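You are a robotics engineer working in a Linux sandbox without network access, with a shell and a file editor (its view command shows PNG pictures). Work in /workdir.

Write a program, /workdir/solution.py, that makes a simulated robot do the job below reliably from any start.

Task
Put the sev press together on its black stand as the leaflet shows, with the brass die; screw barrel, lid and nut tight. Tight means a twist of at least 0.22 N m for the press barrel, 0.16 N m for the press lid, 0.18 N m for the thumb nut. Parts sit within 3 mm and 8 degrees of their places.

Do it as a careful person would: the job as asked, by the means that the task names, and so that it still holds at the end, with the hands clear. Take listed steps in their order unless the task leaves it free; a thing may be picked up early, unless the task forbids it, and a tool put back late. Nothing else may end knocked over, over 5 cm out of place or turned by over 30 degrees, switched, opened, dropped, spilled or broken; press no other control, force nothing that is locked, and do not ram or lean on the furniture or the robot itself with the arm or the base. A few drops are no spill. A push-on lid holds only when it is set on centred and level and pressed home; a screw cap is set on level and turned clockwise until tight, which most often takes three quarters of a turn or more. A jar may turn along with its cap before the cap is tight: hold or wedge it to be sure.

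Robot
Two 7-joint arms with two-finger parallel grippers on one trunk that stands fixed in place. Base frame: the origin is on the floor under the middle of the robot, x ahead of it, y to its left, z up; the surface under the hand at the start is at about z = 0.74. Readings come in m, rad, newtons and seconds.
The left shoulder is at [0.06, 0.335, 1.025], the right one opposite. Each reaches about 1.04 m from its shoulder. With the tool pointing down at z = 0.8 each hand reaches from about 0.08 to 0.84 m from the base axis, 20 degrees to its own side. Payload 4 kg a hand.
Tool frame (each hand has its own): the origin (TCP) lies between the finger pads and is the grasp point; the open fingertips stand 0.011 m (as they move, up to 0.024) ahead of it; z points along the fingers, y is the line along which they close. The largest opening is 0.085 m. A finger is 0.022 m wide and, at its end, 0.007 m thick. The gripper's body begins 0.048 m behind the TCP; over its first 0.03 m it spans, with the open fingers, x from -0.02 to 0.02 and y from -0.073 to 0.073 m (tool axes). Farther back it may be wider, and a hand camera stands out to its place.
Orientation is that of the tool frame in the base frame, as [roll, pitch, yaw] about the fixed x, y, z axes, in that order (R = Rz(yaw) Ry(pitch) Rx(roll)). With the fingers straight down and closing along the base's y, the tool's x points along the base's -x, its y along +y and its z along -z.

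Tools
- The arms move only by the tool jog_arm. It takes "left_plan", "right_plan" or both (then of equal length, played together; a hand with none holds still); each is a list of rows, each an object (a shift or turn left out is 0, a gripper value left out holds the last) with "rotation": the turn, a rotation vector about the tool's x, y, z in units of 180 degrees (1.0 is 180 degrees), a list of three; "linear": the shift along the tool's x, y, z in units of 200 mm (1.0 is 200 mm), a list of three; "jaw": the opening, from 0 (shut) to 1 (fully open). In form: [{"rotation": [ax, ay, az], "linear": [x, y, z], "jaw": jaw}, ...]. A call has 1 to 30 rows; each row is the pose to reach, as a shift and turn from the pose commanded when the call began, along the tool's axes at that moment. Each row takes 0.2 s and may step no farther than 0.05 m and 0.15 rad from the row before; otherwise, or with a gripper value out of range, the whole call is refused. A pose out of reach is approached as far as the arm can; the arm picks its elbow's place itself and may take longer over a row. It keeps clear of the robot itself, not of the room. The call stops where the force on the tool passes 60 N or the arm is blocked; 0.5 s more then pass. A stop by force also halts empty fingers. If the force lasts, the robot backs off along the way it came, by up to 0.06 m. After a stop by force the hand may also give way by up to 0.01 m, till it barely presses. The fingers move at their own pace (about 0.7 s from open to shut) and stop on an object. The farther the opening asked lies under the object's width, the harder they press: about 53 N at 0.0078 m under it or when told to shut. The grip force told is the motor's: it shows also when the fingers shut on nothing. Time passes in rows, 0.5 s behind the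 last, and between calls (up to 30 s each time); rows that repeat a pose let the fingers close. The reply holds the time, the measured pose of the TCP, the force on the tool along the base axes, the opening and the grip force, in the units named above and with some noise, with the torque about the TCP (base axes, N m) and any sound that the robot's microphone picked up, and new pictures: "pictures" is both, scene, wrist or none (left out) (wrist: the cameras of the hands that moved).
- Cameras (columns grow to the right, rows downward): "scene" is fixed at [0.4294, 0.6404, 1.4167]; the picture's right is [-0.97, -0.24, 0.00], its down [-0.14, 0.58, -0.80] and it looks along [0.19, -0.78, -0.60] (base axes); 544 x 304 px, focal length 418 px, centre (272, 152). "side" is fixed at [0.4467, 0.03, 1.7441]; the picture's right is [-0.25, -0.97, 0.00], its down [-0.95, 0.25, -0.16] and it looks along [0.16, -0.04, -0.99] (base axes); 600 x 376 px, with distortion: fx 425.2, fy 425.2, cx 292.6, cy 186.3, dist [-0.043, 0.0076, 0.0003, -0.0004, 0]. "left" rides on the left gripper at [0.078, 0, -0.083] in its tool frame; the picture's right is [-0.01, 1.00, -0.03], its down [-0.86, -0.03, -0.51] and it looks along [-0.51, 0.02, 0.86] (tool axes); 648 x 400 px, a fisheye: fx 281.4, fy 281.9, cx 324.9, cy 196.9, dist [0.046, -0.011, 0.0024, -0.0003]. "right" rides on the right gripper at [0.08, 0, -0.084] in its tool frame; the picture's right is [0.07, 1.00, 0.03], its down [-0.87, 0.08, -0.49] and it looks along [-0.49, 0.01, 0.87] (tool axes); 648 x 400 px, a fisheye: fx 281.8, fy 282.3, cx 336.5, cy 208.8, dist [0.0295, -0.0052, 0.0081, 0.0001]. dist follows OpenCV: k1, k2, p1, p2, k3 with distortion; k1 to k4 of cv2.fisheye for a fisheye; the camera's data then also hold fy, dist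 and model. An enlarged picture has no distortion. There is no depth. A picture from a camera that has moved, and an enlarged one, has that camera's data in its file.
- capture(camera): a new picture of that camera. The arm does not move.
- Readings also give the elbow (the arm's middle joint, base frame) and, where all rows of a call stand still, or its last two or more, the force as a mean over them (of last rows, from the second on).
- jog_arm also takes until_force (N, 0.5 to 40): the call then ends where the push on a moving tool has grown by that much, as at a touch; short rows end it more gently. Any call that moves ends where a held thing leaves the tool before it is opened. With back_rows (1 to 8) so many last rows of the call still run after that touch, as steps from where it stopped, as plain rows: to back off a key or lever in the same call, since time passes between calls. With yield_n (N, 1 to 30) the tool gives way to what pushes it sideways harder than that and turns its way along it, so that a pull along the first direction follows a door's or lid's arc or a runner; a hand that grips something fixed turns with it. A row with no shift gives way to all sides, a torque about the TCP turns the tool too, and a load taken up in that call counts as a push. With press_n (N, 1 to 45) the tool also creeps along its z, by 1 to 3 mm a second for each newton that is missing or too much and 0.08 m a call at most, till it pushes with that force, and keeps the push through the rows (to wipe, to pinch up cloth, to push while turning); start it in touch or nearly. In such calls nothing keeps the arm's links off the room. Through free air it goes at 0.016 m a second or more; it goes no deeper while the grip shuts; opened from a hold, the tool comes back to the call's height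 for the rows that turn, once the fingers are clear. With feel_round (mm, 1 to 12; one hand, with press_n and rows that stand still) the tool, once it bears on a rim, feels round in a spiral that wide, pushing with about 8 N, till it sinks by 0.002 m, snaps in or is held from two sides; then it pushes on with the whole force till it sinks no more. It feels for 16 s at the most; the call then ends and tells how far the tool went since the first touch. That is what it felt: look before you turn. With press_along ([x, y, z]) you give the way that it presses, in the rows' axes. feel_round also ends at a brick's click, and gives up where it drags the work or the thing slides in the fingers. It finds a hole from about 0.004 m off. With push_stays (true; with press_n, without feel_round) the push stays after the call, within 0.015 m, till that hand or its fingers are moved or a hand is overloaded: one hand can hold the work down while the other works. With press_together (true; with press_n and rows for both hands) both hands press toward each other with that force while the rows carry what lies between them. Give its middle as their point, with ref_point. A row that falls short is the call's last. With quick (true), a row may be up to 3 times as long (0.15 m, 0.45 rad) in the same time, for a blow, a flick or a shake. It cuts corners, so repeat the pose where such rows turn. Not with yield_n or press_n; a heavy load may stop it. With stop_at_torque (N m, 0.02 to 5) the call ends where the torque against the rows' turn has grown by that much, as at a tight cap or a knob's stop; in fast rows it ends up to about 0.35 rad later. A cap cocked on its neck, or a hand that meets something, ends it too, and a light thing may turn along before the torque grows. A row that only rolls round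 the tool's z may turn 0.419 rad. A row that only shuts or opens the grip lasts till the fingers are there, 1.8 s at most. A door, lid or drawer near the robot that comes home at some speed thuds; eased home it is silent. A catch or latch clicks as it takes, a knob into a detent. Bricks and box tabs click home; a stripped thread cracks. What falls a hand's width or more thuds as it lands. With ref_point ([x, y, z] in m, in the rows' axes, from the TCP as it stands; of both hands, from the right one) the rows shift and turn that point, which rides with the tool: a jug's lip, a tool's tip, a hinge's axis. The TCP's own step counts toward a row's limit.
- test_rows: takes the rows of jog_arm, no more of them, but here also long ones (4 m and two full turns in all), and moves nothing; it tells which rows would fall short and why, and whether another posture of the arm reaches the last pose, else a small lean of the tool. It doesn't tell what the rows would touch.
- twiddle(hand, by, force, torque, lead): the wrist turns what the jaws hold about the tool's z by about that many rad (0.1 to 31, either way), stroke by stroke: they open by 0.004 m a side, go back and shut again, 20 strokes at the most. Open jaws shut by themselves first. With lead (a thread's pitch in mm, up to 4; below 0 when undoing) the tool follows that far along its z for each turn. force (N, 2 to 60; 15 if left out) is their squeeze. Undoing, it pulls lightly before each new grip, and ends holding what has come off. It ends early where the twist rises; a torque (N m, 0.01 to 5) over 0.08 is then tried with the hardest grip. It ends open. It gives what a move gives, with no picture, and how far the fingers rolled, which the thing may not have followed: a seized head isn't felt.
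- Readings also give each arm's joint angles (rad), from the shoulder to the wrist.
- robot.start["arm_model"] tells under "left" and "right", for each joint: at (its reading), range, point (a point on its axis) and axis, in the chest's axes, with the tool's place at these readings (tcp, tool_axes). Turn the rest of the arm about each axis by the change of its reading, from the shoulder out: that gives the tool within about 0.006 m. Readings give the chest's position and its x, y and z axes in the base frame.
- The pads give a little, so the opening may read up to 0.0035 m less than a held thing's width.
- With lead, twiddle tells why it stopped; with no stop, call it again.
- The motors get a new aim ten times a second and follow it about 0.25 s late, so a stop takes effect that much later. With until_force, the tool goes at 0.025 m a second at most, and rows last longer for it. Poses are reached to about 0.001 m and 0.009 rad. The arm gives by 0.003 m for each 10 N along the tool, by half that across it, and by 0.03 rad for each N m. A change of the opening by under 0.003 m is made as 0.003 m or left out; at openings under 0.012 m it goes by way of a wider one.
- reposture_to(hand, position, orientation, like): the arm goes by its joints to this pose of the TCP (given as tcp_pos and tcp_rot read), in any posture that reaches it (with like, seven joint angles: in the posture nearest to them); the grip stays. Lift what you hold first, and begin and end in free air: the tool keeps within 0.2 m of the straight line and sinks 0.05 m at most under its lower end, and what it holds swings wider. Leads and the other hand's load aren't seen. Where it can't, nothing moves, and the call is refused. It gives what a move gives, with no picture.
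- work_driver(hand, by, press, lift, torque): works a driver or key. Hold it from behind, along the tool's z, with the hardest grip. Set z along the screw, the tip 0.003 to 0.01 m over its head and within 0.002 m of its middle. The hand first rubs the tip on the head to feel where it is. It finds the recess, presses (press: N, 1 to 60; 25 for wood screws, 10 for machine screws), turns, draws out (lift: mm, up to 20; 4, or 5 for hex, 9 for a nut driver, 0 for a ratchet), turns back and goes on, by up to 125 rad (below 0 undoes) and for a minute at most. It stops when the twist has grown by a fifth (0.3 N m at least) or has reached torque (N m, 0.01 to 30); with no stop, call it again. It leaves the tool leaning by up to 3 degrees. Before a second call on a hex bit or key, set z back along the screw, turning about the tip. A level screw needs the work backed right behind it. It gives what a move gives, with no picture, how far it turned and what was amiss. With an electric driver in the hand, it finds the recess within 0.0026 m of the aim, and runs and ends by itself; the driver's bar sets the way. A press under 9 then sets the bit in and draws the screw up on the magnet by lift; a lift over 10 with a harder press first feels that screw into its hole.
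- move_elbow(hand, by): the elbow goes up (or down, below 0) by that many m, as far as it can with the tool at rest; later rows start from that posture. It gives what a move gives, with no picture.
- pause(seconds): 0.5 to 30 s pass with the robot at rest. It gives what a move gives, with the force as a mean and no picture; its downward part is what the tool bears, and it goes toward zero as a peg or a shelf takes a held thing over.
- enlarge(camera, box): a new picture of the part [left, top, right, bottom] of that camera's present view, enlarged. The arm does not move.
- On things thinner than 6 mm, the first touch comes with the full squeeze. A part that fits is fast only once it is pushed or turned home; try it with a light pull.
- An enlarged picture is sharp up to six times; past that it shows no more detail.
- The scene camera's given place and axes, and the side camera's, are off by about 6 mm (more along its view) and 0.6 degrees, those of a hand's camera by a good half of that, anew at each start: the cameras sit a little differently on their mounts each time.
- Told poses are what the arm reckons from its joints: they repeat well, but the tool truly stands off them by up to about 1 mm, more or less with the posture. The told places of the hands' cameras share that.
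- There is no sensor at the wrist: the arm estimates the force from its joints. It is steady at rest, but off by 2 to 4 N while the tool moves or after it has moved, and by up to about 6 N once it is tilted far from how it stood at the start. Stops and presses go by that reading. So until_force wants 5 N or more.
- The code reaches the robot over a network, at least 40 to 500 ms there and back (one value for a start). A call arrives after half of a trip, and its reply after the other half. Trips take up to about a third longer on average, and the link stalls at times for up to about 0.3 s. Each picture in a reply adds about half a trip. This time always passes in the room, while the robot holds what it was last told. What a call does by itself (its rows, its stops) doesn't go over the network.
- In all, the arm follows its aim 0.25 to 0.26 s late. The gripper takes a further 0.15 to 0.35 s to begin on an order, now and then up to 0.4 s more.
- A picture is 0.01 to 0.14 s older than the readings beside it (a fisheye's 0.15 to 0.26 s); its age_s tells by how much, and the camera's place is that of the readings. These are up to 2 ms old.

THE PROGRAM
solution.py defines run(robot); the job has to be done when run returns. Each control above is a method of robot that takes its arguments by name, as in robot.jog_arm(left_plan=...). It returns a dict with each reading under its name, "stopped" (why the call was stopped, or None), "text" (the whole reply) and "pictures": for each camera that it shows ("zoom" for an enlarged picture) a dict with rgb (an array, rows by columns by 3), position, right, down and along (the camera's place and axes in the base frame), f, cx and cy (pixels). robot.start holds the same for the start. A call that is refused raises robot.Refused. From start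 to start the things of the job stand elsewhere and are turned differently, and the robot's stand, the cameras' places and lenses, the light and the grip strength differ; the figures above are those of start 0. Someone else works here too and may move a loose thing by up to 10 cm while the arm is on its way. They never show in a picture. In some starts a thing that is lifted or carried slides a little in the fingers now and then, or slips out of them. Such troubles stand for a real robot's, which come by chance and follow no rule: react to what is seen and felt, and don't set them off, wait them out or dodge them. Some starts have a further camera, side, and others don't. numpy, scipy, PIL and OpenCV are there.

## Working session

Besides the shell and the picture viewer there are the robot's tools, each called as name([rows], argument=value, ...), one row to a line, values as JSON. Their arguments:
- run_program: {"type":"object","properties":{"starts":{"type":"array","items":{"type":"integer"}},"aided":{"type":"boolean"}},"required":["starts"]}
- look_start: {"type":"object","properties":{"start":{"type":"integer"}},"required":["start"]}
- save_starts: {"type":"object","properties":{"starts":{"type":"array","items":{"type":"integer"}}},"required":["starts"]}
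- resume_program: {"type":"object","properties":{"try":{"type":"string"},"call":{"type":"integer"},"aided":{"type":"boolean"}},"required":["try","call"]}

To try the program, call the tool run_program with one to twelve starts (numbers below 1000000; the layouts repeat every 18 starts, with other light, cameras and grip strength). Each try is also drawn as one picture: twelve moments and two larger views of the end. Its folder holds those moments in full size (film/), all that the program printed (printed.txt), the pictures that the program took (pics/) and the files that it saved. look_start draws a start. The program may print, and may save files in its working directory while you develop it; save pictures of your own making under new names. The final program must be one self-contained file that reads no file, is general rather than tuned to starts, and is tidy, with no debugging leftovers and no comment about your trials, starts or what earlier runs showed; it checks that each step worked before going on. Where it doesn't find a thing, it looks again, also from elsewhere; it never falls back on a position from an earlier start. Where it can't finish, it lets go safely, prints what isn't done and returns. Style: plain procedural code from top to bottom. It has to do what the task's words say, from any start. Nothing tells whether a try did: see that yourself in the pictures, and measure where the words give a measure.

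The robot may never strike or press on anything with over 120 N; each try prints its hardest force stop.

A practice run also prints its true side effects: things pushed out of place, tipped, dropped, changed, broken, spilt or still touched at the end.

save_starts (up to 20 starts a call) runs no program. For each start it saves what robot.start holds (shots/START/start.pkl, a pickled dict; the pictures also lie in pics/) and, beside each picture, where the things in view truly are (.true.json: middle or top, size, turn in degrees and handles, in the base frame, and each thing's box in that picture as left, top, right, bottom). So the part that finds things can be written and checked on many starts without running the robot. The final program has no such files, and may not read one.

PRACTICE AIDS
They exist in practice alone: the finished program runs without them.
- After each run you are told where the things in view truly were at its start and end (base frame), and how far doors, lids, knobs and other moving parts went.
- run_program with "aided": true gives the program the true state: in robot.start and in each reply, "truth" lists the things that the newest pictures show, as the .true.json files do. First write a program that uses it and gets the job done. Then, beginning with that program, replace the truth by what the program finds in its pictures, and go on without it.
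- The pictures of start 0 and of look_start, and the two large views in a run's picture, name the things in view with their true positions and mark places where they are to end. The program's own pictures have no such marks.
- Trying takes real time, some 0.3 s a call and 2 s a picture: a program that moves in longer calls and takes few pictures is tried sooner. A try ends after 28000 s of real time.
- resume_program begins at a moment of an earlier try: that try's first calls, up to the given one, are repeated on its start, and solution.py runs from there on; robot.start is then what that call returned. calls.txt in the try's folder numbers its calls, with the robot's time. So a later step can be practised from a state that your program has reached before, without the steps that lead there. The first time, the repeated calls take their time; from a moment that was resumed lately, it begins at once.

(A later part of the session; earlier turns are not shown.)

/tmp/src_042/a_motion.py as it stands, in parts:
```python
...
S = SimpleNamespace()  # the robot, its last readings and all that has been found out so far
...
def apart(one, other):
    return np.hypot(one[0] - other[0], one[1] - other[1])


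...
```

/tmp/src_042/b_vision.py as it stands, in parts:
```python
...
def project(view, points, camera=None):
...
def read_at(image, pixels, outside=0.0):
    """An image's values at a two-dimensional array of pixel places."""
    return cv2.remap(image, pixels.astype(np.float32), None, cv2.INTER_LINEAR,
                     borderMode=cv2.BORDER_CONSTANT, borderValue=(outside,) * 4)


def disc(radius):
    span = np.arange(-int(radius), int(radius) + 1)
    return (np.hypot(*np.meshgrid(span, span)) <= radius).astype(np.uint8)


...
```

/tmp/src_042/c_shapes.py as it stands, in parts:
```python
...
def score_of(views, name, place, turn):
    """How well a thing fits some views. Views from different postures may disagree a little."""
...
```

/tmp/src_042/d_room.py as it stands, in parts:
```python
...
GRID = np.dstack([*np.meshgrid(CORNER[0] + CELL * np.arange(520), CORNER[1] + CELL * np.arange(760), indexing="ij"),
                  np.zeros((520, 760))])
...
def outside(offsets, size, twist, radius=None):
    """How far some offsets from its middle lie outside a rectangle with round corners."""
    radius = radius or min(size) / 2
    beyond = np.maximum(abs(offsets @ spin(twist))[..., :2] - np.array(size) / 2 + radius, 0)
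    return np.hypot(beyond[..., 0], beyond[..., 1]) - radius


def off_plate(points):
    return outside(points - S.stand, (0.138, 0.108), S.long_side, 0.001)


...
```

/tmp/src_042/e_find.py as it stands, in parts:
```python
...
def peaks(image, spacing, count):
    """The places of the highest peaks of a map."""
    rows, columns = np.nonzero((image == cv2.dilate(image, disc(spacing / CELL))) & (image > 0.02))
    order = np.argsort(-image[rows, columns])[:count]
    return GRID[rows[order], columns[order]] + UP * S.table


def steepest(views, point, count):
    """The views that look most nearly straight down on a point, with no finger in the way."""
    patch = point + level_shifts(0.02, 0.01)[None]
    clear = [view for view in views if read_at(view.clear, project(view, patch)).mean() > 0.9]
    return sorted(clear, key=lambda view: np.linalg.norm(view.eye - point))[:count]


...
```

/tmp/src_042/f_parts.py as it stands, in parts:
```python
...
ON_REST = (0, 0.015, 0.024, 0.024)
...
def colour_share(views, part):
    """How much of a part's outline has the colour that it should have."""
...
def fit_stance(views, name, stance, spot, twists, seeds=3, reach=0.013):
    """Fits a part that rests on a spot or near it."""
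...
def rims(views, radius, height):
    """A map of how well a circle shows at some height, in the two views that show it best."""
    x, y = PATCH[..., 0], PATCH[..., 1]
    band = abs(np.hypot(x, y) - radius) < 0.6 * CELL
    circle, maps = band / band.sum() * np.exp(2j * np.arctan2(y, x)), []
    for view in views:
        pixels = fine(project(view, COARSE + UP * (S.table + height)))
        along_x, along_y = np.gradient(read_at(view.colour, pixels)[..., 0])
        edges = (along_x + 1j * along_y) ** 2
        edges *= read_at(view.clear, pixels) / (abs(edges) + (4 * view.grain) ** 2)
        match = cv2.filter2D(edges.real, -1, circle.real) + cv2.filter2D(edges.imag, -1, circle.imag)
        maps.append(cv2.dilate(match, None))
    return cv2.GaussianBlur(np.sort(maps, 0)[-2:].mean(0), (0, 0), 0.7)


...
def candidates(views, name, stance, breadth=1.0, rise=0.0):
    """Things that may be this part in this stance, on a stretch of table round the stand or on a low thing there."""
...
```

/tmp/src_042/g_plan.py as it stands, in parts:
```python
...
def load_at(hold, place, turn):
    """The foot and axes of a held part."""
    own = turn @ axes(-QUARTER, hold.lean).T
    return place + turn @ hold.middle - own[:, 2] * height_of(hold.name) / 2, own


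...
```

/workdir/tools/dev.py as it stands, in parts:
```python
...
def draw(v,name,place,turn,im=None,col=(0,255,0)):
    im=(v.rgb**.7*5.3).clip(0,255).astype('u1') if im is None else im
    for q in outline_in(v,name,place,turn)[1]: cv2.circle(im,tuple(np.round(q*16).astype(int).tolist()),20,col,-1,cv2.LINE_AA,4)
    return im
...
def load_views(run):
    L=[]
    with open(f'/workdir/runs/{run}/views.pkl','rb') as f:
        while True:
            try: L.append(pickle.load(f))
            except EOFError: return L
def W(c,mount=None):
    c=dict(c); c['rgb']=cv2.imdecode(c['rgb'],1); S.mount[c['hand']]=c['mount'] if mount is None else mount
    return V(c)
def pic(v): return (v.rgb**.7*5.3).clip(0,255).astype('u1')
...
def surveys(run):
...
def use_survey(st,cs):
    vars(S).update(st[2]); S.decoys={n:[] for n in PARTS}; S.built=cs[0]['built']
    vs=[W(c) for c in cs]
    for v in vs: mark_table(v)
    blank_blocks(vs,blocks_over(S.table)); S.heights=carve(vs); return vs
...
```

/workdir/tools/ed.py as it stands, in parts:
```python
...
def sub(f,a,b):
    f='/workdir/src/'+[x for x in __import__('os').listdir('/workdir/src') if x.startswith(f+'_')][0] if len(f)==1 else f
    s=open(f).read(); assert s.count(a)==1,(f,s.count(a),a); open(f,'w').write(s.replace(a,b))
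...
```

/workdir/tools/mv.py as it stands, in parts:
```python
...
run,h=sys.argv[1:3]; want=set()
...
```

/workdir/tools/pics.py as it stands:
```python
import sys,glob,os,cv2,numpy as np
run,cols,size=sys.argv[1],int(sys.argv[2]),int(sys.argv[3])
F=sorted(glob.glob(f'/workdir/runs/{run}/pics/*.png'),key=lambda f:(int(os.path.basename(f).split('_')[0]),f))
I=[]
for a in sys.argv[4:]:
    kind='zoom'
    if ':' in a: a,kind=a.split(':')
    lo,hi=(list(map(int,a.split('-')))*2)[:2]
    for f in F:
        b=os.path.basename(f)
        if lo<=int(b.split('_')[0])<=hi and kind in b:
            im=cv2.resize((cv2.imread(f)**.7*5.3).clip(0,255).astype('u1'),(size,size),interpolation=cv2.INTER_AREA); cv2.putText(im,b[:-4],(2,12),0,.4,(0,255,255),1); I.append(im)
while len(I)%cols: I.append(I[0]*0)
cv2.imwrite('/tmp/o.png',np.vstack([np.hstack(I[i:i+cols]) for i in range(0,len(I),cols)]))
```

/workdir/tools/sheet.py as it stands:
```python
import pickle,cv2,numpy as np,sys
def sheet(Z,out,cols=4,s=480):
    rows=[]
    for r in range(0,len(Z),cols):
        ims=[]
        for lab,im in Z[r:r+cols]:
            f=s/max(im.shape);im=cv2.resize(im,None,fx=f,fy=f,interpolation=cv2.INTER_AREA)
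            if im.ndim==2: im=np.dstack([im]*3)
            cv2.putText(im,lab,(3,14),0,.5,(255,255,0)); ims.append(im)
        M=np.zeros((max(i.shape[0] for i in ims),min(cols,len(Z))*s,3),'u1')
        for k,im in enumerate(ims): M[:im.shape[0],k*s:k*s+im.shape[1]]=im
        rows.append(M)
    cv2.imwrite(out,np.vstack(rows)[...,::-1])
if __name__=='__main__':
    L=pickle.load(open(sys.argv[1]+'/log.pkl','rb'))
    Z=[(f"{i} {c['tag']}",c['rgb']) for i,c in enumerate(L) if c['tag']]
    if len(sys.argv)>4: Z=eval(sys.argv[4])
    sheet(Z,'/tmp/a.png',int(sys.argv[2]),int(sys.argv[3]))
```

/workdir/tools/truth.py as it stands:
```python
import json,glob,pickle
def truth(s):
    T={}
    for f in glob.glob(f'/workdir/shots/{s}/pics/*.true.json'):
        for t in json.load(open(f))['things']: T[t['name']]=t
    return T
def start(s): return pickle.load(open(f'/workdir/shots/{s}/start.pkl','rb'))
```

```bash
cd /workdir; sed -n '/===== barrel/,$p' runs/043_start203/log.txt | grep -v "stroke [0-9]" | cut -c1-190 | head -60; echo; sed -n '/===== barrel/,/===== plunger/p' runs/043_start207/log.txt | grep -v "stroke [0-9]" | cut -c1-190 | head -75
```

```text
c139 v63 t278 ===== barrel real 367 cpu 100
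c144 v71 t294 guess barrel 1.625 [0.6365 0.1099 0.7647] 0.6483
c149 v72 t324    true barrel [0.636, 0.11, 0.767] 89 116
c153 v73 t328 inspect barrel [0.4686 0.0854] 1.625 [0.6353 0.1112 0.7634] -1.127 0.8391
c153 v73 t328 plan barrel True left 2.61 [0.64 0.09 0.77 2.01 0.2 0] [0.69 -0 0.94 1.9 -1.43 0] 0.0385
c160 v74 t337 last look barrel 0.4666 [-0.3207 0.2504 -0.0035]
c162 v74 t339 settle 1 [-0.107 0.1948 0.2742]
c165 v75 t342    true barrel [0.635, 0.11, 0.767] 89 113
c165 v75 t342   first 0.3918 [-0.184 -0.3965 -0.2162] 0.0197 0.0504 60.9
c168 v75 t349 SHORT [-1.73 -1.05 -1.69] 0.0034
c170 v76 t350    true barrel [0.682, -0.053, 0.915] 5 109
c172 v77 t352    true barrel [0.693, -0.004, 0.915] 5 109
c172 v77 t352 load barrel 0.2987 0.4924 0.0504 61
c172 v77 t352   raw change [-1.08 0.26 -3.66] 0.0677
c172 v77 t352   change [-3.53 0.44 0.4] 0.0677
c172 v77 t352   mid [0.6944 -0.0086 0.9174]
c176 v77 t357 settle 3 [0.4037 0.7478 -0.4903]
c177 v77 t359 down barrel 0 0.0835 True [0.6, 1.6, 0.6]
c185 v78 t370    true barrel [0.694, -0.008, 0.872] 0 108
c188 v79 t372 on press barrel 0.8914 [0.03 -0.13 77.23] 0.003 -0.0002
c189 v79 t376 stroke [-2.28 0.5 -1.5 0.5]
c191 v80 t381 last look barrel 0.672 [-0.2459 0.5955 -0.6398]
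c193 v80 t383 settle 1 [0.2166 0.1964 0.2399]
c240 v81 t494    true barrel [0.694, -0.008, 0.865] 0 -77
c243 v82 t496 on press barrel 0.8228 [0.05 -0.22 69.99] 0.0035 0
c243 v82 t496 ===== plunger real 669 cpu 132
c248 v90 t510 guess plunger 0 [0.6228 -0.3051 0.8131] 0.5002
c252 v91 t527    true plunger [0.622, -0.305, 0.813] 0 -59
c255 v92 t529 inspect plunger [0.6754 0.1313] 0 [0.6222 -0.3052 0.8121] 0 0.7828
c255 v92 t529 plan plunger True right 0.2389 [0.6173 -0.3076 0.8661 0.4517 0.5 0] [0.689 -0.0114 1.086 0.4732 0.5029 0] 0.0913
c259 v92 t535 SHORT [1.95 -1 3.88] 0.01
c261 v93 t536    true plunger [0.607, -0.305, 0.813] 0 -32
c261 v93 t536 last look plunger 0.0964 [1.8 2 0.02]
c261 v93 t536 TROUBLE the plunger is no longer where it was
c263 v93 t543 straighten left 1.2 [0.08, 0.3699, 1.4429]
c266 v93 t551 straighten right 1.2 [0.0689, -0.3321, 1.4461]
c266 v93 t551 ===== plunger real 736 cpu 145
c269 v94 t555    true plunger [0.605, -0.307, 0.813] 0 -31
c272 v95 t557 not on press plunger 0.1941
c278 v95 t566 settle 3 [0.2128 -0.4797 -0.6962]
c289 v95 t582 settle 3 [-0.368 -0.233 -0.0962]
c300 v97 t596 not on press plunger 0.22
c305 v105 t611 guess plunger 0 [0.6056 -0.3074 0.8131] 0.4901
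c312 v107 t630 inspect plunger [0.6951 0.1201] 0 [0.6052 -0.307 0.8124] 0 0.7457
c312 v107 t630 plan plunger True right 0.2488 [0.6002 -0.3094 0.8665 0.4498 0.5 0] [0.689 -0.0114 1.086 0.4732 0.5035 0] 0.0873
c315 v107 t634 SHORT [6.99 -3.82 18.03] 0.0327
c317 v108 t636    true plunger [0.571, -0.32, 0.813] 0 -8
c317 v108 t636 last look plunger 0.0781 [4.01 -2 -0]
c317 v108 t636 TROUBLE the plunger is no longer where it was
c319 v108 t639 straighten left 1.2 [0.081, 0.373, 1.4432]
c322 v108 t646 straighten right 1.2 [0.071, -0.3349, 1.4451]
c322 v108 t646 ===== plunger real 835 cpu 161
c329 v110 t654 not on press plunger 0.1798
c335 v110 t662 settle 3 [0.3075 -0.0217 0.3643]
c346 v110 t680 settle 3 [-0.2893 -0.3397 -0.5357]
c357 v112 t693 not on press plunger 0.1943
c362 v120 t707 guess plunger 0 [0.5714 -0.3197 0.8135] 0.483
c369 v122 t723 inspect plunger [0.7121 0.0987] 0 [0.5715 -0.3202 0.8132] 0 0.8218
c369 v122 t723 plan plunger True right 0.3202 [0.567 -0.3201 0.8673 0.0273 0.4 0] [0.6899 -0.0108 1.086 0.4732 0.4019 0] 0.0294
c373 v123 t728 last look plunger 0.7591 [-0.458 0.5921 0.0397]

c135 v63 t301 ===== barrel real 374 cpu 97
c140 v71 t319 guess barrel 1.625 [0.7481 0.2548 0.7633] 0.5219
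c145 v72 t351    true barrel [0.749, 0.254, 0.764] 93 66
c148 v73 t354 inspect barrel [0.6448 0.0983] 1.625 [0.7479 0.2545 0.7635] 1.16 0.8991
c148 v73 t354 plan barrel True left 2.304 [0.7555 0.2795 0.7769 1.16 -0.7 -0.5] [0.68 0.07 0.94 -1.83 0.92 0] 0.0533
c154 v74 t363 last look barrel 0.6894 [0.1 -1.36 0.29]
c156 v74 t366 settle 1 [-0.3528 -0.0452 -0.0466]
c159 v75 t370    true barrel [0.751, 0.251, 0.764] 93 131
c159 v75 t370   first 0.3708 [2.89 0.41 -0.9] 0.0041 0.0515 41.8
c163 v76 t379    true barrel [0.71, 0.09, 0.912] 5 96
c165 v77 t381    true barrel [0.677, 0.055, 0.912] 5 96
c165 v77 t381 load barrel 0.303 0.3946 0.0513 42.2
c165 v77 t381   raw change [-0.152 0.4304 -0.1061] 0.0037
c165 v77 t381   change [-0.1711 0.4313 -0.084] 0.0037
c165 v77 t381   mid [0.6754 0.0571 0.9136]
c169 v77 t388 settle 3 [0.3297 -0.0003 -0.0759]
c170 v77 t390 down barrel 0 0.0946 True [2.8, -0.7, 1.3]
c173 v77 t393 down barrel 1 0.0946 True [2.6, 0.8, 2.4]
c176 v77 t397 down barrel 2 0.0948 True [2.9, -0.1, 2.0]
c179 v77 t401 down barrel 3 0.0946 True [3.5, -0.2, 2.6]
c182 v77 t405 down barrel 4 0.0945 True [2.7, -1.5, 1.6]
c185 v77 t409 down barrel 5 0.094 True [2.7, -0.5, 1.3]
c188 v77 t413 down barrel 6 0.0943 True [2.0, -0.9, 2.8]
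c191 v77 t417 down barrel 7 0.0944 True [2.3, -0.9, 0.7]
c194 v77 t421 down barrel 8 0.0944 True [1.8, -0.9, 1.6]
c200 v78 t427    true barrel [0.709, 0.089, 0.912] 4 96
c202 v79 t428    true barrel [0.677, 0.054, 0.912] 4 96
c202 v79 t428 load barrel 0.3605 0.4062 0.0513 41.9
c202 v79 t428   raw change [-0.7 0.9 3.88] -0.0112
c202 v79 t428   change [1.96 0.74 0.71] -0.0112
c202 v79 t428   mid [0.674 0.0548 0.9152]
c206 v79 t434 settle 3 [0.253 -0.1711 -0.5418]
c207 v79 t436 down barrel 0 0.0949 True [3.5, -0.8, 1.0]
c210 v79 t440 down barrel 1 0.095 True [2.9, -0.1, 1.5]
c213 v79 t444 down barrel 2 0.095 True [2.3, 0.4, 1.4]
c216 v79 t448 down barrel 3 0.0948 True [3.7, -0.4, 1.0]
c219 v79 t452 down barrel 4 0.095 True [1.9, 0.3, 0.2]
c222 v79 t456 down barrel 5 0.0947 True [2.7, -0.5, 2.0]
c225 v79 t460 down barrel 6 0.0951 True [2.5, -0.8, 0.8]
c228 v79 t463 down barrel 7 0.0947 True [2.8, -1.3, 0.8]
c231 v79 t467 down barrel 8 0.0946 True [3.9, -0.7, 2.3]
c234 v79 t471 TROUBLE the barrel would not go on
c235 v79 t471 test left hand would fall short: row 27, 28, 29, 30 (row 27: joint 6, 7 at its end (1 is at the shoulder); short by 0.001 m and 0.628 rad; another posture 
c236 v79 t471 set down barrel [0.48 0.1 0.8 -1.68 -0.71 0]
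c244 v79 t488 straighten right 1.2 [0.075, -0.3051, 1.445]
c247 v79 t498 straighten left 1.2 [0.0692, 0.3661, 1.444]
c247 v79 t498 ===== barrel real 641 cpu 126
c250 v80 t503    true barrel [0.481, 0.123, 0.764] 93 -178
c253 v81 t506 not on press barrel 0.345
c258 v89 t524 guess barrel 1.625 [0.4809 0.1228 0.7635] 0.6001
c267 v91 t558 inspect barrel [0.7885 0.0763] 1.625 [0.4802 0.1227 0.7632] -1.71 0.9529
c267 v91 t558 plan barrel True left 1.29 [0.48 0.1 0.77 -1.71 -0.8 0] [0.6717 0.0509 0.9401 0.9739 0.8263 0] 0.0647
c275 v93 t566 on press ring 0.8185 [-0.45 0.28 81.91] 0.0249 0.0003
c280 v94 t577 last look barrel 0.7335 [0.41 1.61 0.69]
c284 v94 t582 settle 3 [0.3163 -0.4545 0.7986]
c287 v95 t586    true barrel [0.48, 0.123, 0.764] 93 -178
c287 v95 t586   first 0.787 [0.2247 0.8603 -0.2406] -0.0042 0.0504 42.1
c289 v95 t593    >> ['heard: thud', 'stopped in row 18 (left hand): the held thing left the tool; the commanded pose is now the measured one']
c289 v95 t593 TROUBLE a part has slipped out of the fingers
c291 v95 t595 straighten right 1.2 [0.0741, -0.3102, 1.445]
c294 v95 t608 straighten left 1.2 [0.0679, 0.369, 1.4439]
c294 v95 t608 ===== barrel real 769 cpu 156
c298 v96 t614    true barrel [0.565, 0.032, 0.767] 89 -111
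c301 v97 t617 not on press barrel 0.3236
c306 v105 t634 guess barrel 1.625 [0.5651 0.0319 0.7658] 0.6127
c314 v107 t669 inspect barrel [0.5697 0.0579] 1.625 [0.5634 0.0297 0.7622] -0.3451 0.7695
c314 v107 t669 plan barrel True left 2.53 [0.5836 0.0225 0.7705 -0.3451 -0.1 0] [0.67 0.05 0.94 0.77 1.46 0] 0.0295
c322 v109 t677 on press ring 0.8084 [-0.29 0.17 81.35] 0.0292 -0
c324 v110 t683 last look barrel 0.3303 [-0.63 3.66 0.07]
c328 v110 t688 settle 3 [-0.4283 0.0246 -0.5059]
c331 v111 t693    true barrel [0.566, 0.033, 0.767] 89 -112
c331 v111 t693   first 0.6407 [0.73 0.57 -4.08] -0.0027 0.0499 34
c334 v112 t699    true barrel [0.624, 0.043, 0.92] 1 -101
c336 v113 t701    true barrel [0.672, 0.054, 0.921] 1 -101
c336 v113 t701 load barrel 0.7476 0.7403 0.0499 33.7
```

```bash
cd /workdir && python tools/mv.py 043_start203 right 255:261 2>&1 | cut -c1-220; python tools/mv.py 043_start203 right 312:317 2>&1 | cut -c1-220; cat tools/mv.py; cat > /tmp/t47.py <<'EOF'
exec(open('/workdir/tools/dev.py').read())
L=load_views('043_start207'); ims=[]
for i in (74,75,76,77,78,79):
    c=L[i]; v=W(c); im=pic(v); h=c['hold']
    if h:
        foot,own=load_at(h,*c['tool']); im=draw(v,'barrel',foot,own,im); print(i,h.lean,h.axis,h.middle*1000,foot,c['truth']['barrel'])
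    ims.append(cv2.resize(im,(400,400)))
cv2.imwrite('/tmp/o.png',np.vstack([np.hstack(ims[:3]),np.hstack(ims[3:])])[...,::-1])
EOF
python /tmp/t47.py | cut -c1-420
```

```text
258 jog r9 [0.6189, -0.3087, 0.9002] [ 0.451  0.508 -0.006] 0.032 1.4 [2.2, 0.8, 5.5]
259 mov  [0.6192, -0.3086, 0.9] [ 0.452  0.51  -0.006] 0.0317 2.6 [2.4, 0.2, 5.7]
260 jog r2 [0.619, -0.3084, 0.8992] [ 0.452  0.503 -0.001] 0.032 5.1 [2.9, 0.4, 9.3]
315 jog r9 [0.6072, -0.3132, 0.9145] [ 0.442  0.525 -0.03 ] 0.0312 2.2 [2.1, -0.3, 24.1]
316 jog r2 [0.5929, -0.3058, 0.8788] [0.456 0.475 0.031] 0.0325 18.4 [1.3, 0.8, -1.7]
import pickle,sys,numpy as np
from scipy.spatial.transform import Rotation as Ro
np.set_printoptions(precision=3,suppress=True,linewidth=200)
run,h=sys.argv[1:3]; want=set()
for a in sys.argv[3:]: want|=set(range(*map(int,a.split(':')))) if ':' in a else {int(a)}
with open(f'/workdir/runs/{run}/moves.pkl','rb') as f:
    while True:
        try: n,name,k,b,aim,r=pickle.load(f)
        except EOFError: break
        if n in want and name!='test_rows':
            e=Ro.from_matrix(Ro.from_euler('xyz',r[h+'_tcp_rot']).as_matrix()*[1,-1,-1]).as_euler('ZXY')
            print(n,name[:3],''.join(x[0]+str(len(k[x])) for x in k if x.endswith('plan')),r[h+'_tcp_pos'],np.array([e[0],-e[2],e[1]]),r[h+'_finger_gap'],r[h+'_grip_force'],r[h+'_ft_force'])
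75 0.9205930587643361 [ 0.8  -0.02 -0.61] [-12.18   0.    27.09] [0.73 0.2  0.77] {'name': 'press barrel', 'centre': [0.751, 0.251, 0.764], 'size': [0.062, 0.062, 0.119], 'yaw': 131.0, 'tilt': 93, 'foot_top_z': [0.725, 0.802]}
76 0.9205930587643361 [ 0.8  -0.02 -0.61] [-9.87  0.43 26.86] [0.71 0.09 0.85] {'name': 'press barrel', 'centre': [0.71, 0.09, 0.912], 'size': [0.062, 0.062, 0.119], 'yaw': 96.0, 'tilt': 5, 'foot_top_z': [0.849, 0.974]}
77 0.9205930587643361 [ 0.8  -0.02 -0.61] [-9.87  0.43 26.86] [0.68 0.06 0.85] {'name': 'press barrel', 'centre': [0.677, 0.055, 0.912], 'size': [0.062, 0.062, 0.119], 'yaw': 96.0, 'tilt': 5, 'foot_top_z': [0.849, 0.974]}
78 0.9243118897695335 [ 0.8  -0.02 -0.61] [-10.05   0.86  26.78] [0.71 0.09 0.85] {'name': 'press barrel', 'centre': [0.709, 0.089, 0.912], 'size': [0.062, 0.062, 0.119], 'yaw': 96.0, 'tilt': 4, 'foot_top_z': [0.85, 0.974]}
79 0.9243118897695335 [ 0.8  -0.02 -0.61] [-10.05   0.86  26.78] [0.68 0.06 0.85] {'name': 'press barrel', 'centre': [0.677, 0.054, 0.912], 'size': [0.062, 0.062, 0.119], 'yaw': 96.0, 'tilt': 4, 'foot_top_z': [0.85, 0.974]}
```

View /tmp/o.png

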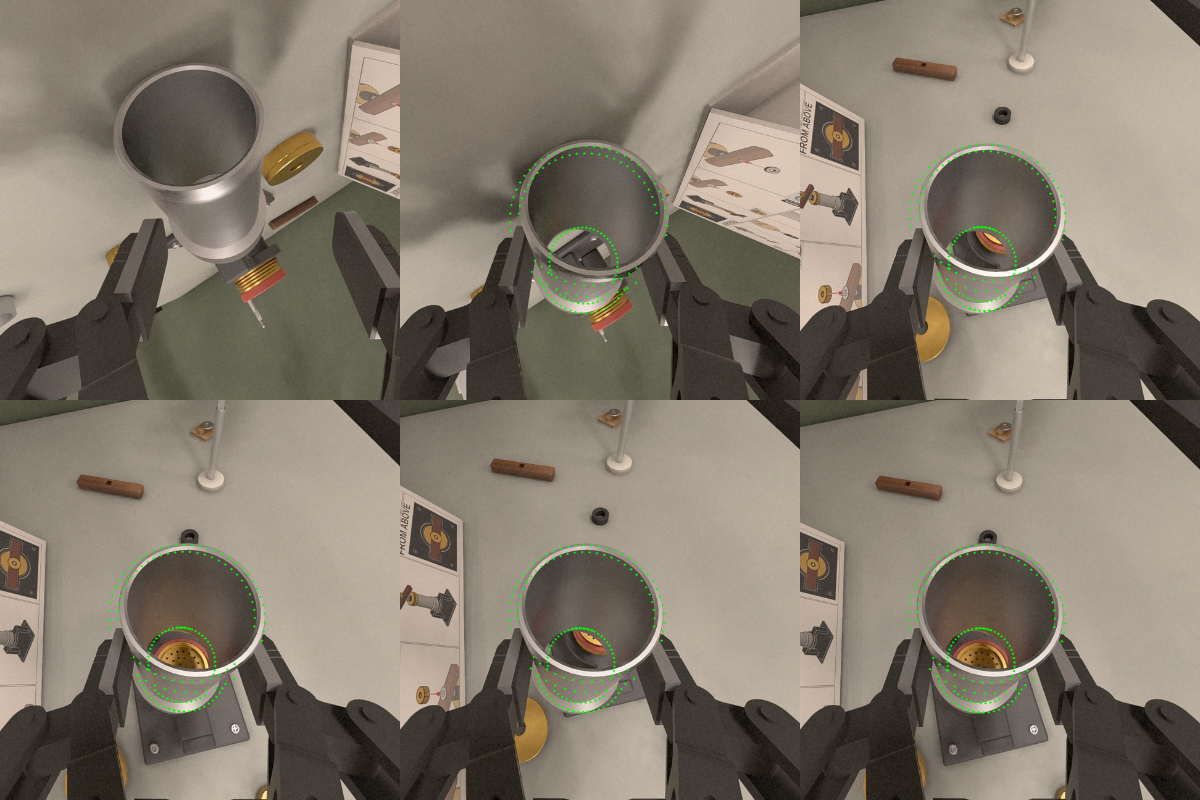

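```bash
cd /workdir && python tools/pics.py 042_start205 6 200 629-680 740-790
```

```text
(no output)
```

View /tmp/o.png

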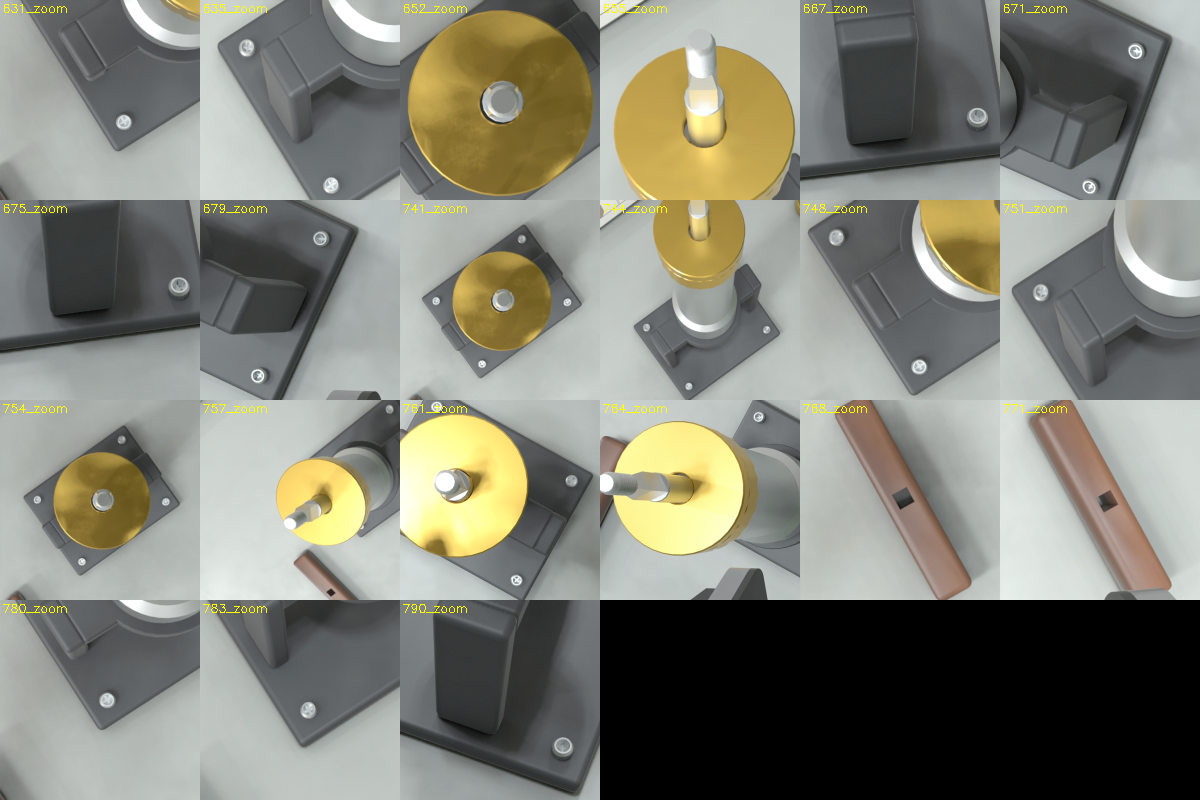

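```bash
cd /workdir && cat > /tmp/t48.py <<'EOF'
import glob,re,pickle,os,numpy as np
rows=[]
for p in sorted(glob.glob('runs/03[0-79]_*')+glob.glob('runs/04*')):
    if not os.path.exists(p+'/log.txt') or not os.path.exists(p+'/moves.pkl'): continue
    L=open(p+'/log.txt').read().split('\n'); ev=[]; name=None
    for i,l in enumerate(L):
        m=re.search(r'(?:plan|snatch) (\w+)',l)
        if m: name=m[1]
        if 'left the tool' in l:
            c=int(l.split()[0][1:]); h='left' if 'left hand' in l else 'right'; end=None
            for k in L[i:i+200]:
                m=re.search(r'true '+name+r' \[(.*?)\]',k)
                if m: end=np.array(m[1].split(','),float)
                if ' plan ' in k or ' snatch ' in k: break
            ev.append((c,h,name,end))
    if not ev: continue
    with open(p+'/moves.pkl','rb') as f:
        try:
            while True:
                n,nm,k,b,aim,r=pickle.load(f)
                for c,h,name,end in ev:
                    if c==n: rows.append((name,p[5:].replace('_start','/'),np.array(r[h+'_tcp_pos']),end))
        except Exception: pass
for name,run,t,e in sorted(rows,key=lambda r:(r[0],r[2][2])):
    print('%-7s %-8s tcp %.2f %5.2f h%.2f'%(name,run,t[0],t[1],t[2]-.74),'-> %.2f %5.2f %.2f d%.2f'%(*e,np.hypot(*(e-t)[:2])) if e is not None else '?')
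EOF
python /tmp/t48.py
```

```text
barrel  035/16   tcp 0.66  0.22 h0.13 -> 0.68  0.28 0.78 d0.06
barrel  036/106  tcp 0.66  0.23 h0.16 -> 0.64  0.23 0.78 d0.02
barrel  035/16   tcp 0.67  0.20 h0.19 -> 0.76  0.23 0.78 d0.10
barrel  043/207  tcp 0.58  0.05 h0.20 -> 0.56  0.03 0.77 d0.02
barrel  036/106  tcp 0.66  0.19 h0.21 -> 0.66  0.22 0.78 d0.03
buffer  037/112  tcp 0.59 -0.17 h0.02 -> 0.63  0.10 0.94 d0.27
buffer  039/130  tcp 0.59 -0.17 h0.02 -> 0.59 -0.16 0.74 d0.01
buffer  040/123  tcp 0.51 -0.16 h0.03 -> 0.68 -0.01 0.94 d0.22
buffer  036/107  tcp 0.45 -0.19 h0.05 -> 0.45 -0.21 0.74 d0.03
buffer  036/105  tcp 0.47 -0.12 h0.05 ?
buffer  039/130  tcp 0.59 -0.14 h0.06 -> 0.59 -0.16 0.74 d0.03
buffer  036/102  tcp 0.58  0.12 h0.30 ?
die     036/102  tcp 0.69  0.24 h0.13 -> 0.70  0.25 0.74 d0.02
die     039/131  tcp 0.58 -0.07 h0.13 -> 0.55 -0.10 0.76 d0.04
die     040/123  tcp 0.65 -0.06 h0.14 -> 0.67 -0.12 0.74 d0.06
die     036/101  tcp 0.58  0.14 h0.14 -> 0.55  0.14 0.74 d0.03
die     036/105  tcp 0.62  0.02 h0.14 -> 0.59  0.00 0.74 d0.04
handle  037/116  tcp 0.53 -0.10 h0.07 -> 0.50 -0.12 0.76 d0.03
handle  035/6    tcp 0.67 -0.07 h0.16 -> 0.67 -0.08 0.74 d0.01
handle  039/131  tcp 0.67 -0.14 h0.20 -> 0.69 -0.14 0.75 d0.02
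handle  035/9    tcp 0.65 -0.09 h0.22 -> 0.66 -0.10 0.74 d0.01
handle  039/122  tcp 0.55 -0.12 h0.27 -> 0.55 -0.13 0.74 d0.01
handle  039/131  tcp 0.67 -0.13 h0.30 -> 0.68 -0.16 0.74 d0.02
lid     036/105  tcp 0.65  0.18 h0.06 -> 0.65  0.23 0.75 d0.05
nut     039/125  tcp 0.55  0.04 h0.26 -> 0.55  0.05 0.75 d0.00
nut     036/104  tcp 0.66 -0.04 h0.27 -> 0.66 -0.05 0.97 d0.01
nut     040/123  tcp 0.68 -0.00 h0.27 -> 0.67 -0.01 0.98 d0.01
nut     037/115  tcp 0.65  0.00 h0.27 -> 0.64  0.00 0.98 d0.01
nut     035/10   tcp 0.63  0.05 h0.31 -> 0.61  0.04 0.75 d0.03
plunger 039/121  tcp 0.67 -0.17 h0.20 -> 0.77 -0.24 0.75 d0.12
plunger 039/123  tcp 0.59 -0.12 h0.30 -> 0.60 -0.11 0.82 d0.00
ring    037/115  tcp 0.60  0.08 h0.06 -> 0.59  0.08 0.75 d0.01
ring    041/118  tcp 0.47  0.02 h0.09 ?
ring    041/126  tcp 0.77 -0.10 h0.15 -> 0.79 -0.11 0.74 d0.02
ring    040/118  tcp 0.67  0.09 h0.18 -> 0.70  0.07 0.83 d0.04
washer  033/2    tcp 0.48 -0.13 h0.06 -> 0.48 -0.13 0.73 d0.00
washer  036/105  tcp 0.47 -0.17 h0.06 -> 0.45 -0.19 0.74 d0.04
```

```bash
cd /workdir && ls runs/042_start207/pics | grep zoom.png | sed 's/_zoom.png//' | sort -n | tail -52 | tr '\n' ' '; python tools/pics.py 042_start207 8 150 700-900; grep -A14 "left the tool" runs/036_start102/log.txt | grep -E "true buffer|TROUBLE" | head; tail -n 2 runs/036_start10[25]/printed.txt
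```

```text
681 684 687 691 695 699 702 708 712 715 718 721 724 727 730 733 736 740 743 746 749 752 755 771 774 785 788 791 794 798 801 806 809 814 821 825 826 828 838 841 850 853 857 861 864 865 867 877 880 894 1022 1025 c77 v41 t206 TROUBLE a part has slipped out of the fingers
c547 v173 t1180 TROUBLE a part has slipped out of the fingers
c584 v187 t1245    true buffer [0.514, 0.116, 0.745] 180 -167
c587 v188 t1251    true buffer [0.629, 0.065, 1.02] 180 174
==> runs/036_start102/printed.txt <==
LOST there is no way to take the handle
Not done: handle, washer, nut (there is no way to take the handle).

==> runs/036_start105/printed.txt <==
the nut is no longer where it was; trying again
The press is together, with barrel, lid and nut tight.
```

View /tmp/o.png

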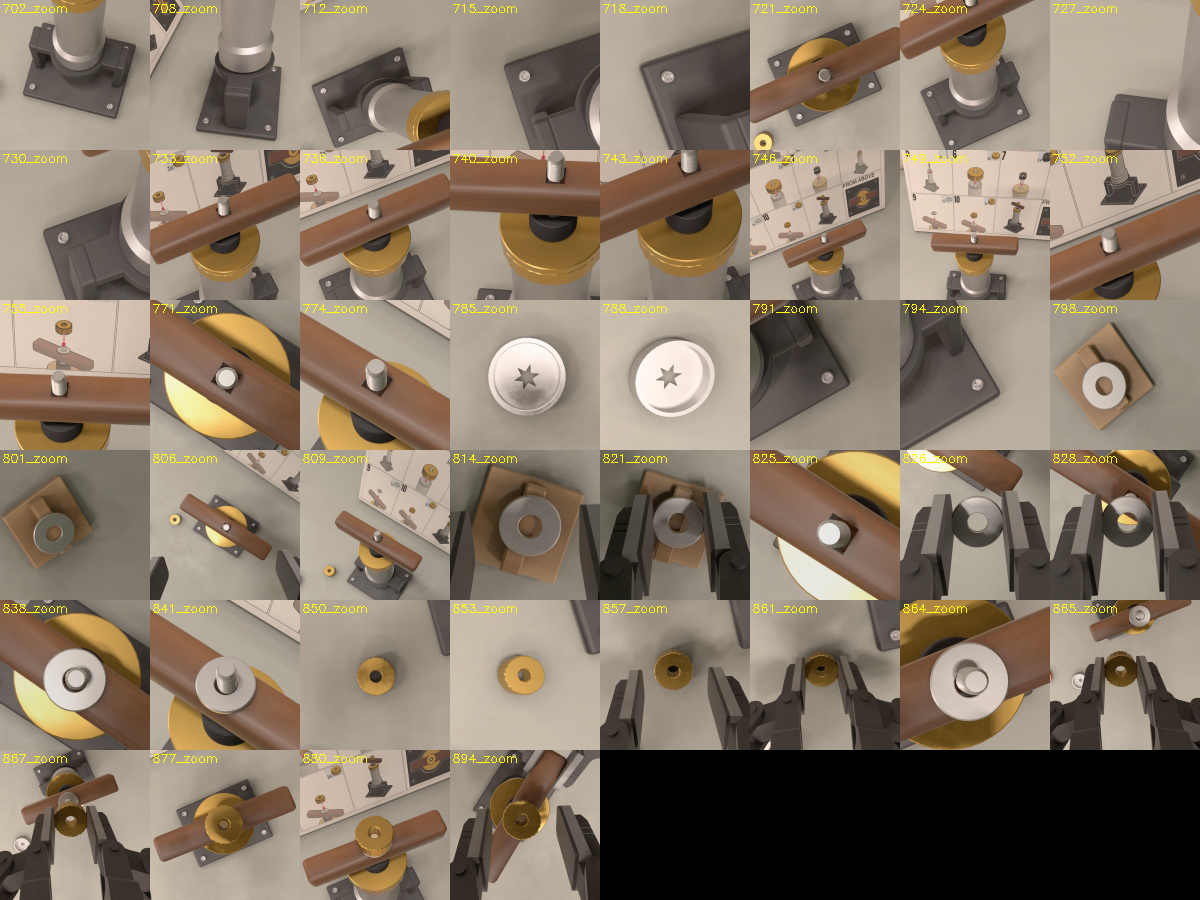

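```bash
cd /workdir && cat > /tmp/t49.py <<'EOF'
exec(open('/workdir/tools/dev.py').read())
run=sys.argv[1]
for k,(i,st,cs,tr) in enumerate(surveys(run)):
    if k not in (0,2,4): continue
    vs=use_survey(st,cs); t=np.array([0.487, -0.363, 0.75])
    C=candidates(vs,'washer',ON_REST)
    print(i,[('%.2f/%.2f'%(p.score,p.merit))+('*' if apart(p.place,t)<.01 else '') for p in C[:6]])
    r=rims(vs,.012,.015); pk=peaks(r,.025,60); print(' rim rank',[j for j,p in enumerate(pk) if apart(p,t)<.012])
    near=steepest(vs,np.r_[t[:2],S.table],4); p=fit_stance(near,'washer',ON_REST,np.r_[t[:2],S.table],[0])
    print(' true',len(near),p.score,[round(float(colour_share([v],p)),2) for v in near],[round(float(score_of([v],'washer',p.place,p.turn)),2) for v in near])
ims=[]
for v in near:
    q=project(v,t).astype(int); im=cv2.copyMakeBorder(pic(v),40,40,40,40,0)
    ims.append(cv2.resize(im[q[1]:q[1]+80,q[0]:q[0]+80],(300,300),interpolation=cv2.INTER_CUBIC))
    print(read_at(v.colour,project(v,t+np.array([[[.008,0,0],[-.008,0,0],[0.004,.017,-.012]]]))).round(2).tolist())
cv2.imwrite('/tmp/o.png',np.hstack(ims)[...,::-1])
EOF
python /tmp/t49.py 043_start207 | cut -c1-250
```

```text
30 ['0.66/0.66', '0.46/0.46*', '0.24/0.24', '0.19/0.19', '0.12/0.09']
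 rim rank [15]
 true 4 0.465096270657783 [0.95, 0.97, 0.98, 0.89] [0.45, 0.44, 0.6, 0.21]
64 ['0.60/0.60', '0.49/0.49*', '0.23/0.23', '0.17/0.17']
 rim rank [18]
 true 4 0.48810970578802265 [0.97, 0.95, 0.98, 0.9] [0.49, 0.49, 0.63, 0.24]
98 ['0.60/0.60', '0.39/0.39*', '0.18/0.18', '0.31/0.12', '0.13/0.10']
 rim rank [15]
 true 4 0.4582046087345603 [0.96, 0.99, 0.99, 0.87] [0.6, 0.44, 0.46, 0.16]
[[[-0.3499999940395355, 0.009999999776482582, 0.029999999329447746], [-0.2800000011920929, 0.0, 0.03999999910593033], [-0.30000001192092896, 0.2199999988079071, 0.25]]]
[[[-0.3700000047683716, 0.03999999910593033, 0.029999999329447746], [-0.3400000035762787, 0.0, 0.009999999776482582], [-0.3199999928474426, 0.23000000417232513, 0.23999999463558197]]]
[[[-0.3799999952316284, 0.029999999329447746, 0.05999999865889549], [-0.41999998688697815, 0.05999999865889549, 0.05999999865889549], [-0.3400000035762787, 0.23999999463558197, 0.25]]]
[[[-0.44999998807907104, 0.05999999865889549, 0.14000000059604645], [-0.5199999809265137, 0.019999999552965164, 0.10000000149011612], [-0.3199999928474426, 0.2199999988079071, 0.3100000023841858]]]
```

View /tmp/o.png

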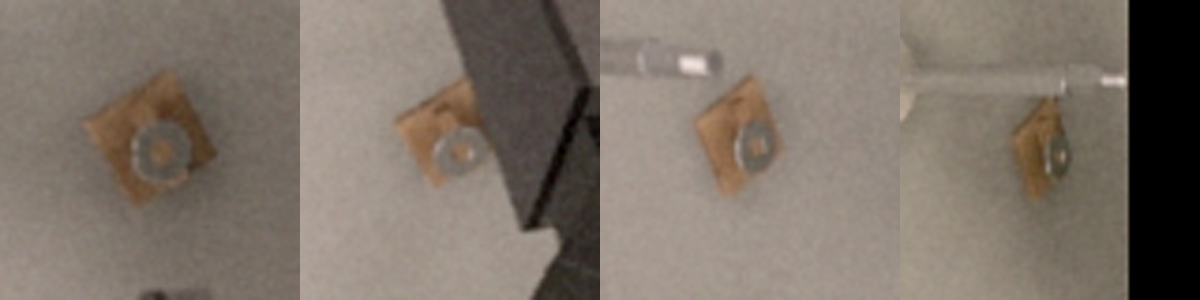

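```bash
cd /workdir && python - <<'EOF'
exec(open('tools/ed.py').read())
sub('f','''        along_x, along_y = np.gradient(read_at(view.colour, pixels)[..., 0])
        edges = (along_x + 1j * along_y) ** 2
''','''        light, red, yellow = cv2.split(read_at(view.colour, pixels))
        edges = sum((along_x + 1j * along_y) ** 2 for along_x, along_y in map(np.gradient, (light, (red + yellow) / 2)))
''')
EOF
cat > /tmp/t50.py <<'EOF'
exec(open('/workdir/tools/dev.py').read())
import os,re
new=rims; s=open('/tmp/src_042/f_parts.py').read(); exec(re.search(r'^def rims\(.*?(?=\n\n\n)',s,re.S|re.M)[0]); old=rims
s=open('/workdir/src/f_parts.py').read(); exec(re.search(r'^def rims\(.*?(?=\n\n\n)',s,re.S|re.M)[0].replace('yellow) / 2','yellow) * .8')); new2=rims
out=[]
for p in sorted(sum([glob.glob('/workdir/runs/'+a) for a in sys.argv[1:]],[])):
    run=os.path.basename(p)
    try: sv=list(surveys(run))
    except Exception: continue
    W_=[x for x in sv if len(x[2][0]['built'])==7] or sv[-1:]
    for i,st,cs,tr in W_[:2]:
        t=next((c['truth']['washer']['centre'] for c in cs if 'washer' in c['truth']),None)
        if t is None: continue
        vs=use_survey(st,cs); h=.015 if t[2]-S.table>.01 else .001
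        taken=(S.heights>0).astype(np.uint8); large=cv2.morphologyEx(taken*(off_plate(GRID)>0),cv2.MORPH_OPEN,np.ones((85,85)))
        m=(outside(GRID-[S.stand[0]-.06,S.stand[1],0],(.72,1.),0,.1)<0)>cv2.dilate(large,disc(6))
        rk=[next((j for j,q in enumerate(peaks(f(vs,.012,h)*m,.025,60)) if apart(q,t)<.012),99) for f in (old,new,new2)]
        out.append('%s%s:%d/%d/%d'%(run[9:],'f'*(h<.01),*rk))
print(' '.join(out))
EOF
(python /tmp/t50.py '03[56]_*' > /tmp/a.txt 2>&1 &) ; timeout 550 python /tmp/t50.py '03[379]_*' '043_*' > /tmp/b.txt 2>&1; sleep 5; tail -n 5 /tmp/a.txt; tail -n 5 /tmp/b.txt
```

```text
10:0/1/4 11:0/1/3 13:0/0/4 15:2/4/4 16:0/0/1 6:0/0/1 7:1/2/2 7:1/5/5 8:0/1/3 9:6/5/5 100:0/3/3 101:0/4/4 101f:0/0/1 102:0/0/2 103f:99/99/99 103f:99/99/99 104:0/3/5 105:0/4/4 105f:0/4/4 106:0/0/1 107:0/0/0 108:1/2/5 109:0/0/1 109f:0/0/3
110:1/1/1 111:0/0/0 112:0/0/1 113:0/0/2 115:1/4/4 116:0/2/3 117:5/6/6 118:0/2/4 119:0/2/4 120:2/4/4 121:1/3/4 122:0/2/4 123:2/4/4 124:0/3/3 125:0/0/0 128:2/5/5 129:0/0/0 130:0/0/1 131:0/0/3 203:0/0/0 207:11/7/6
```

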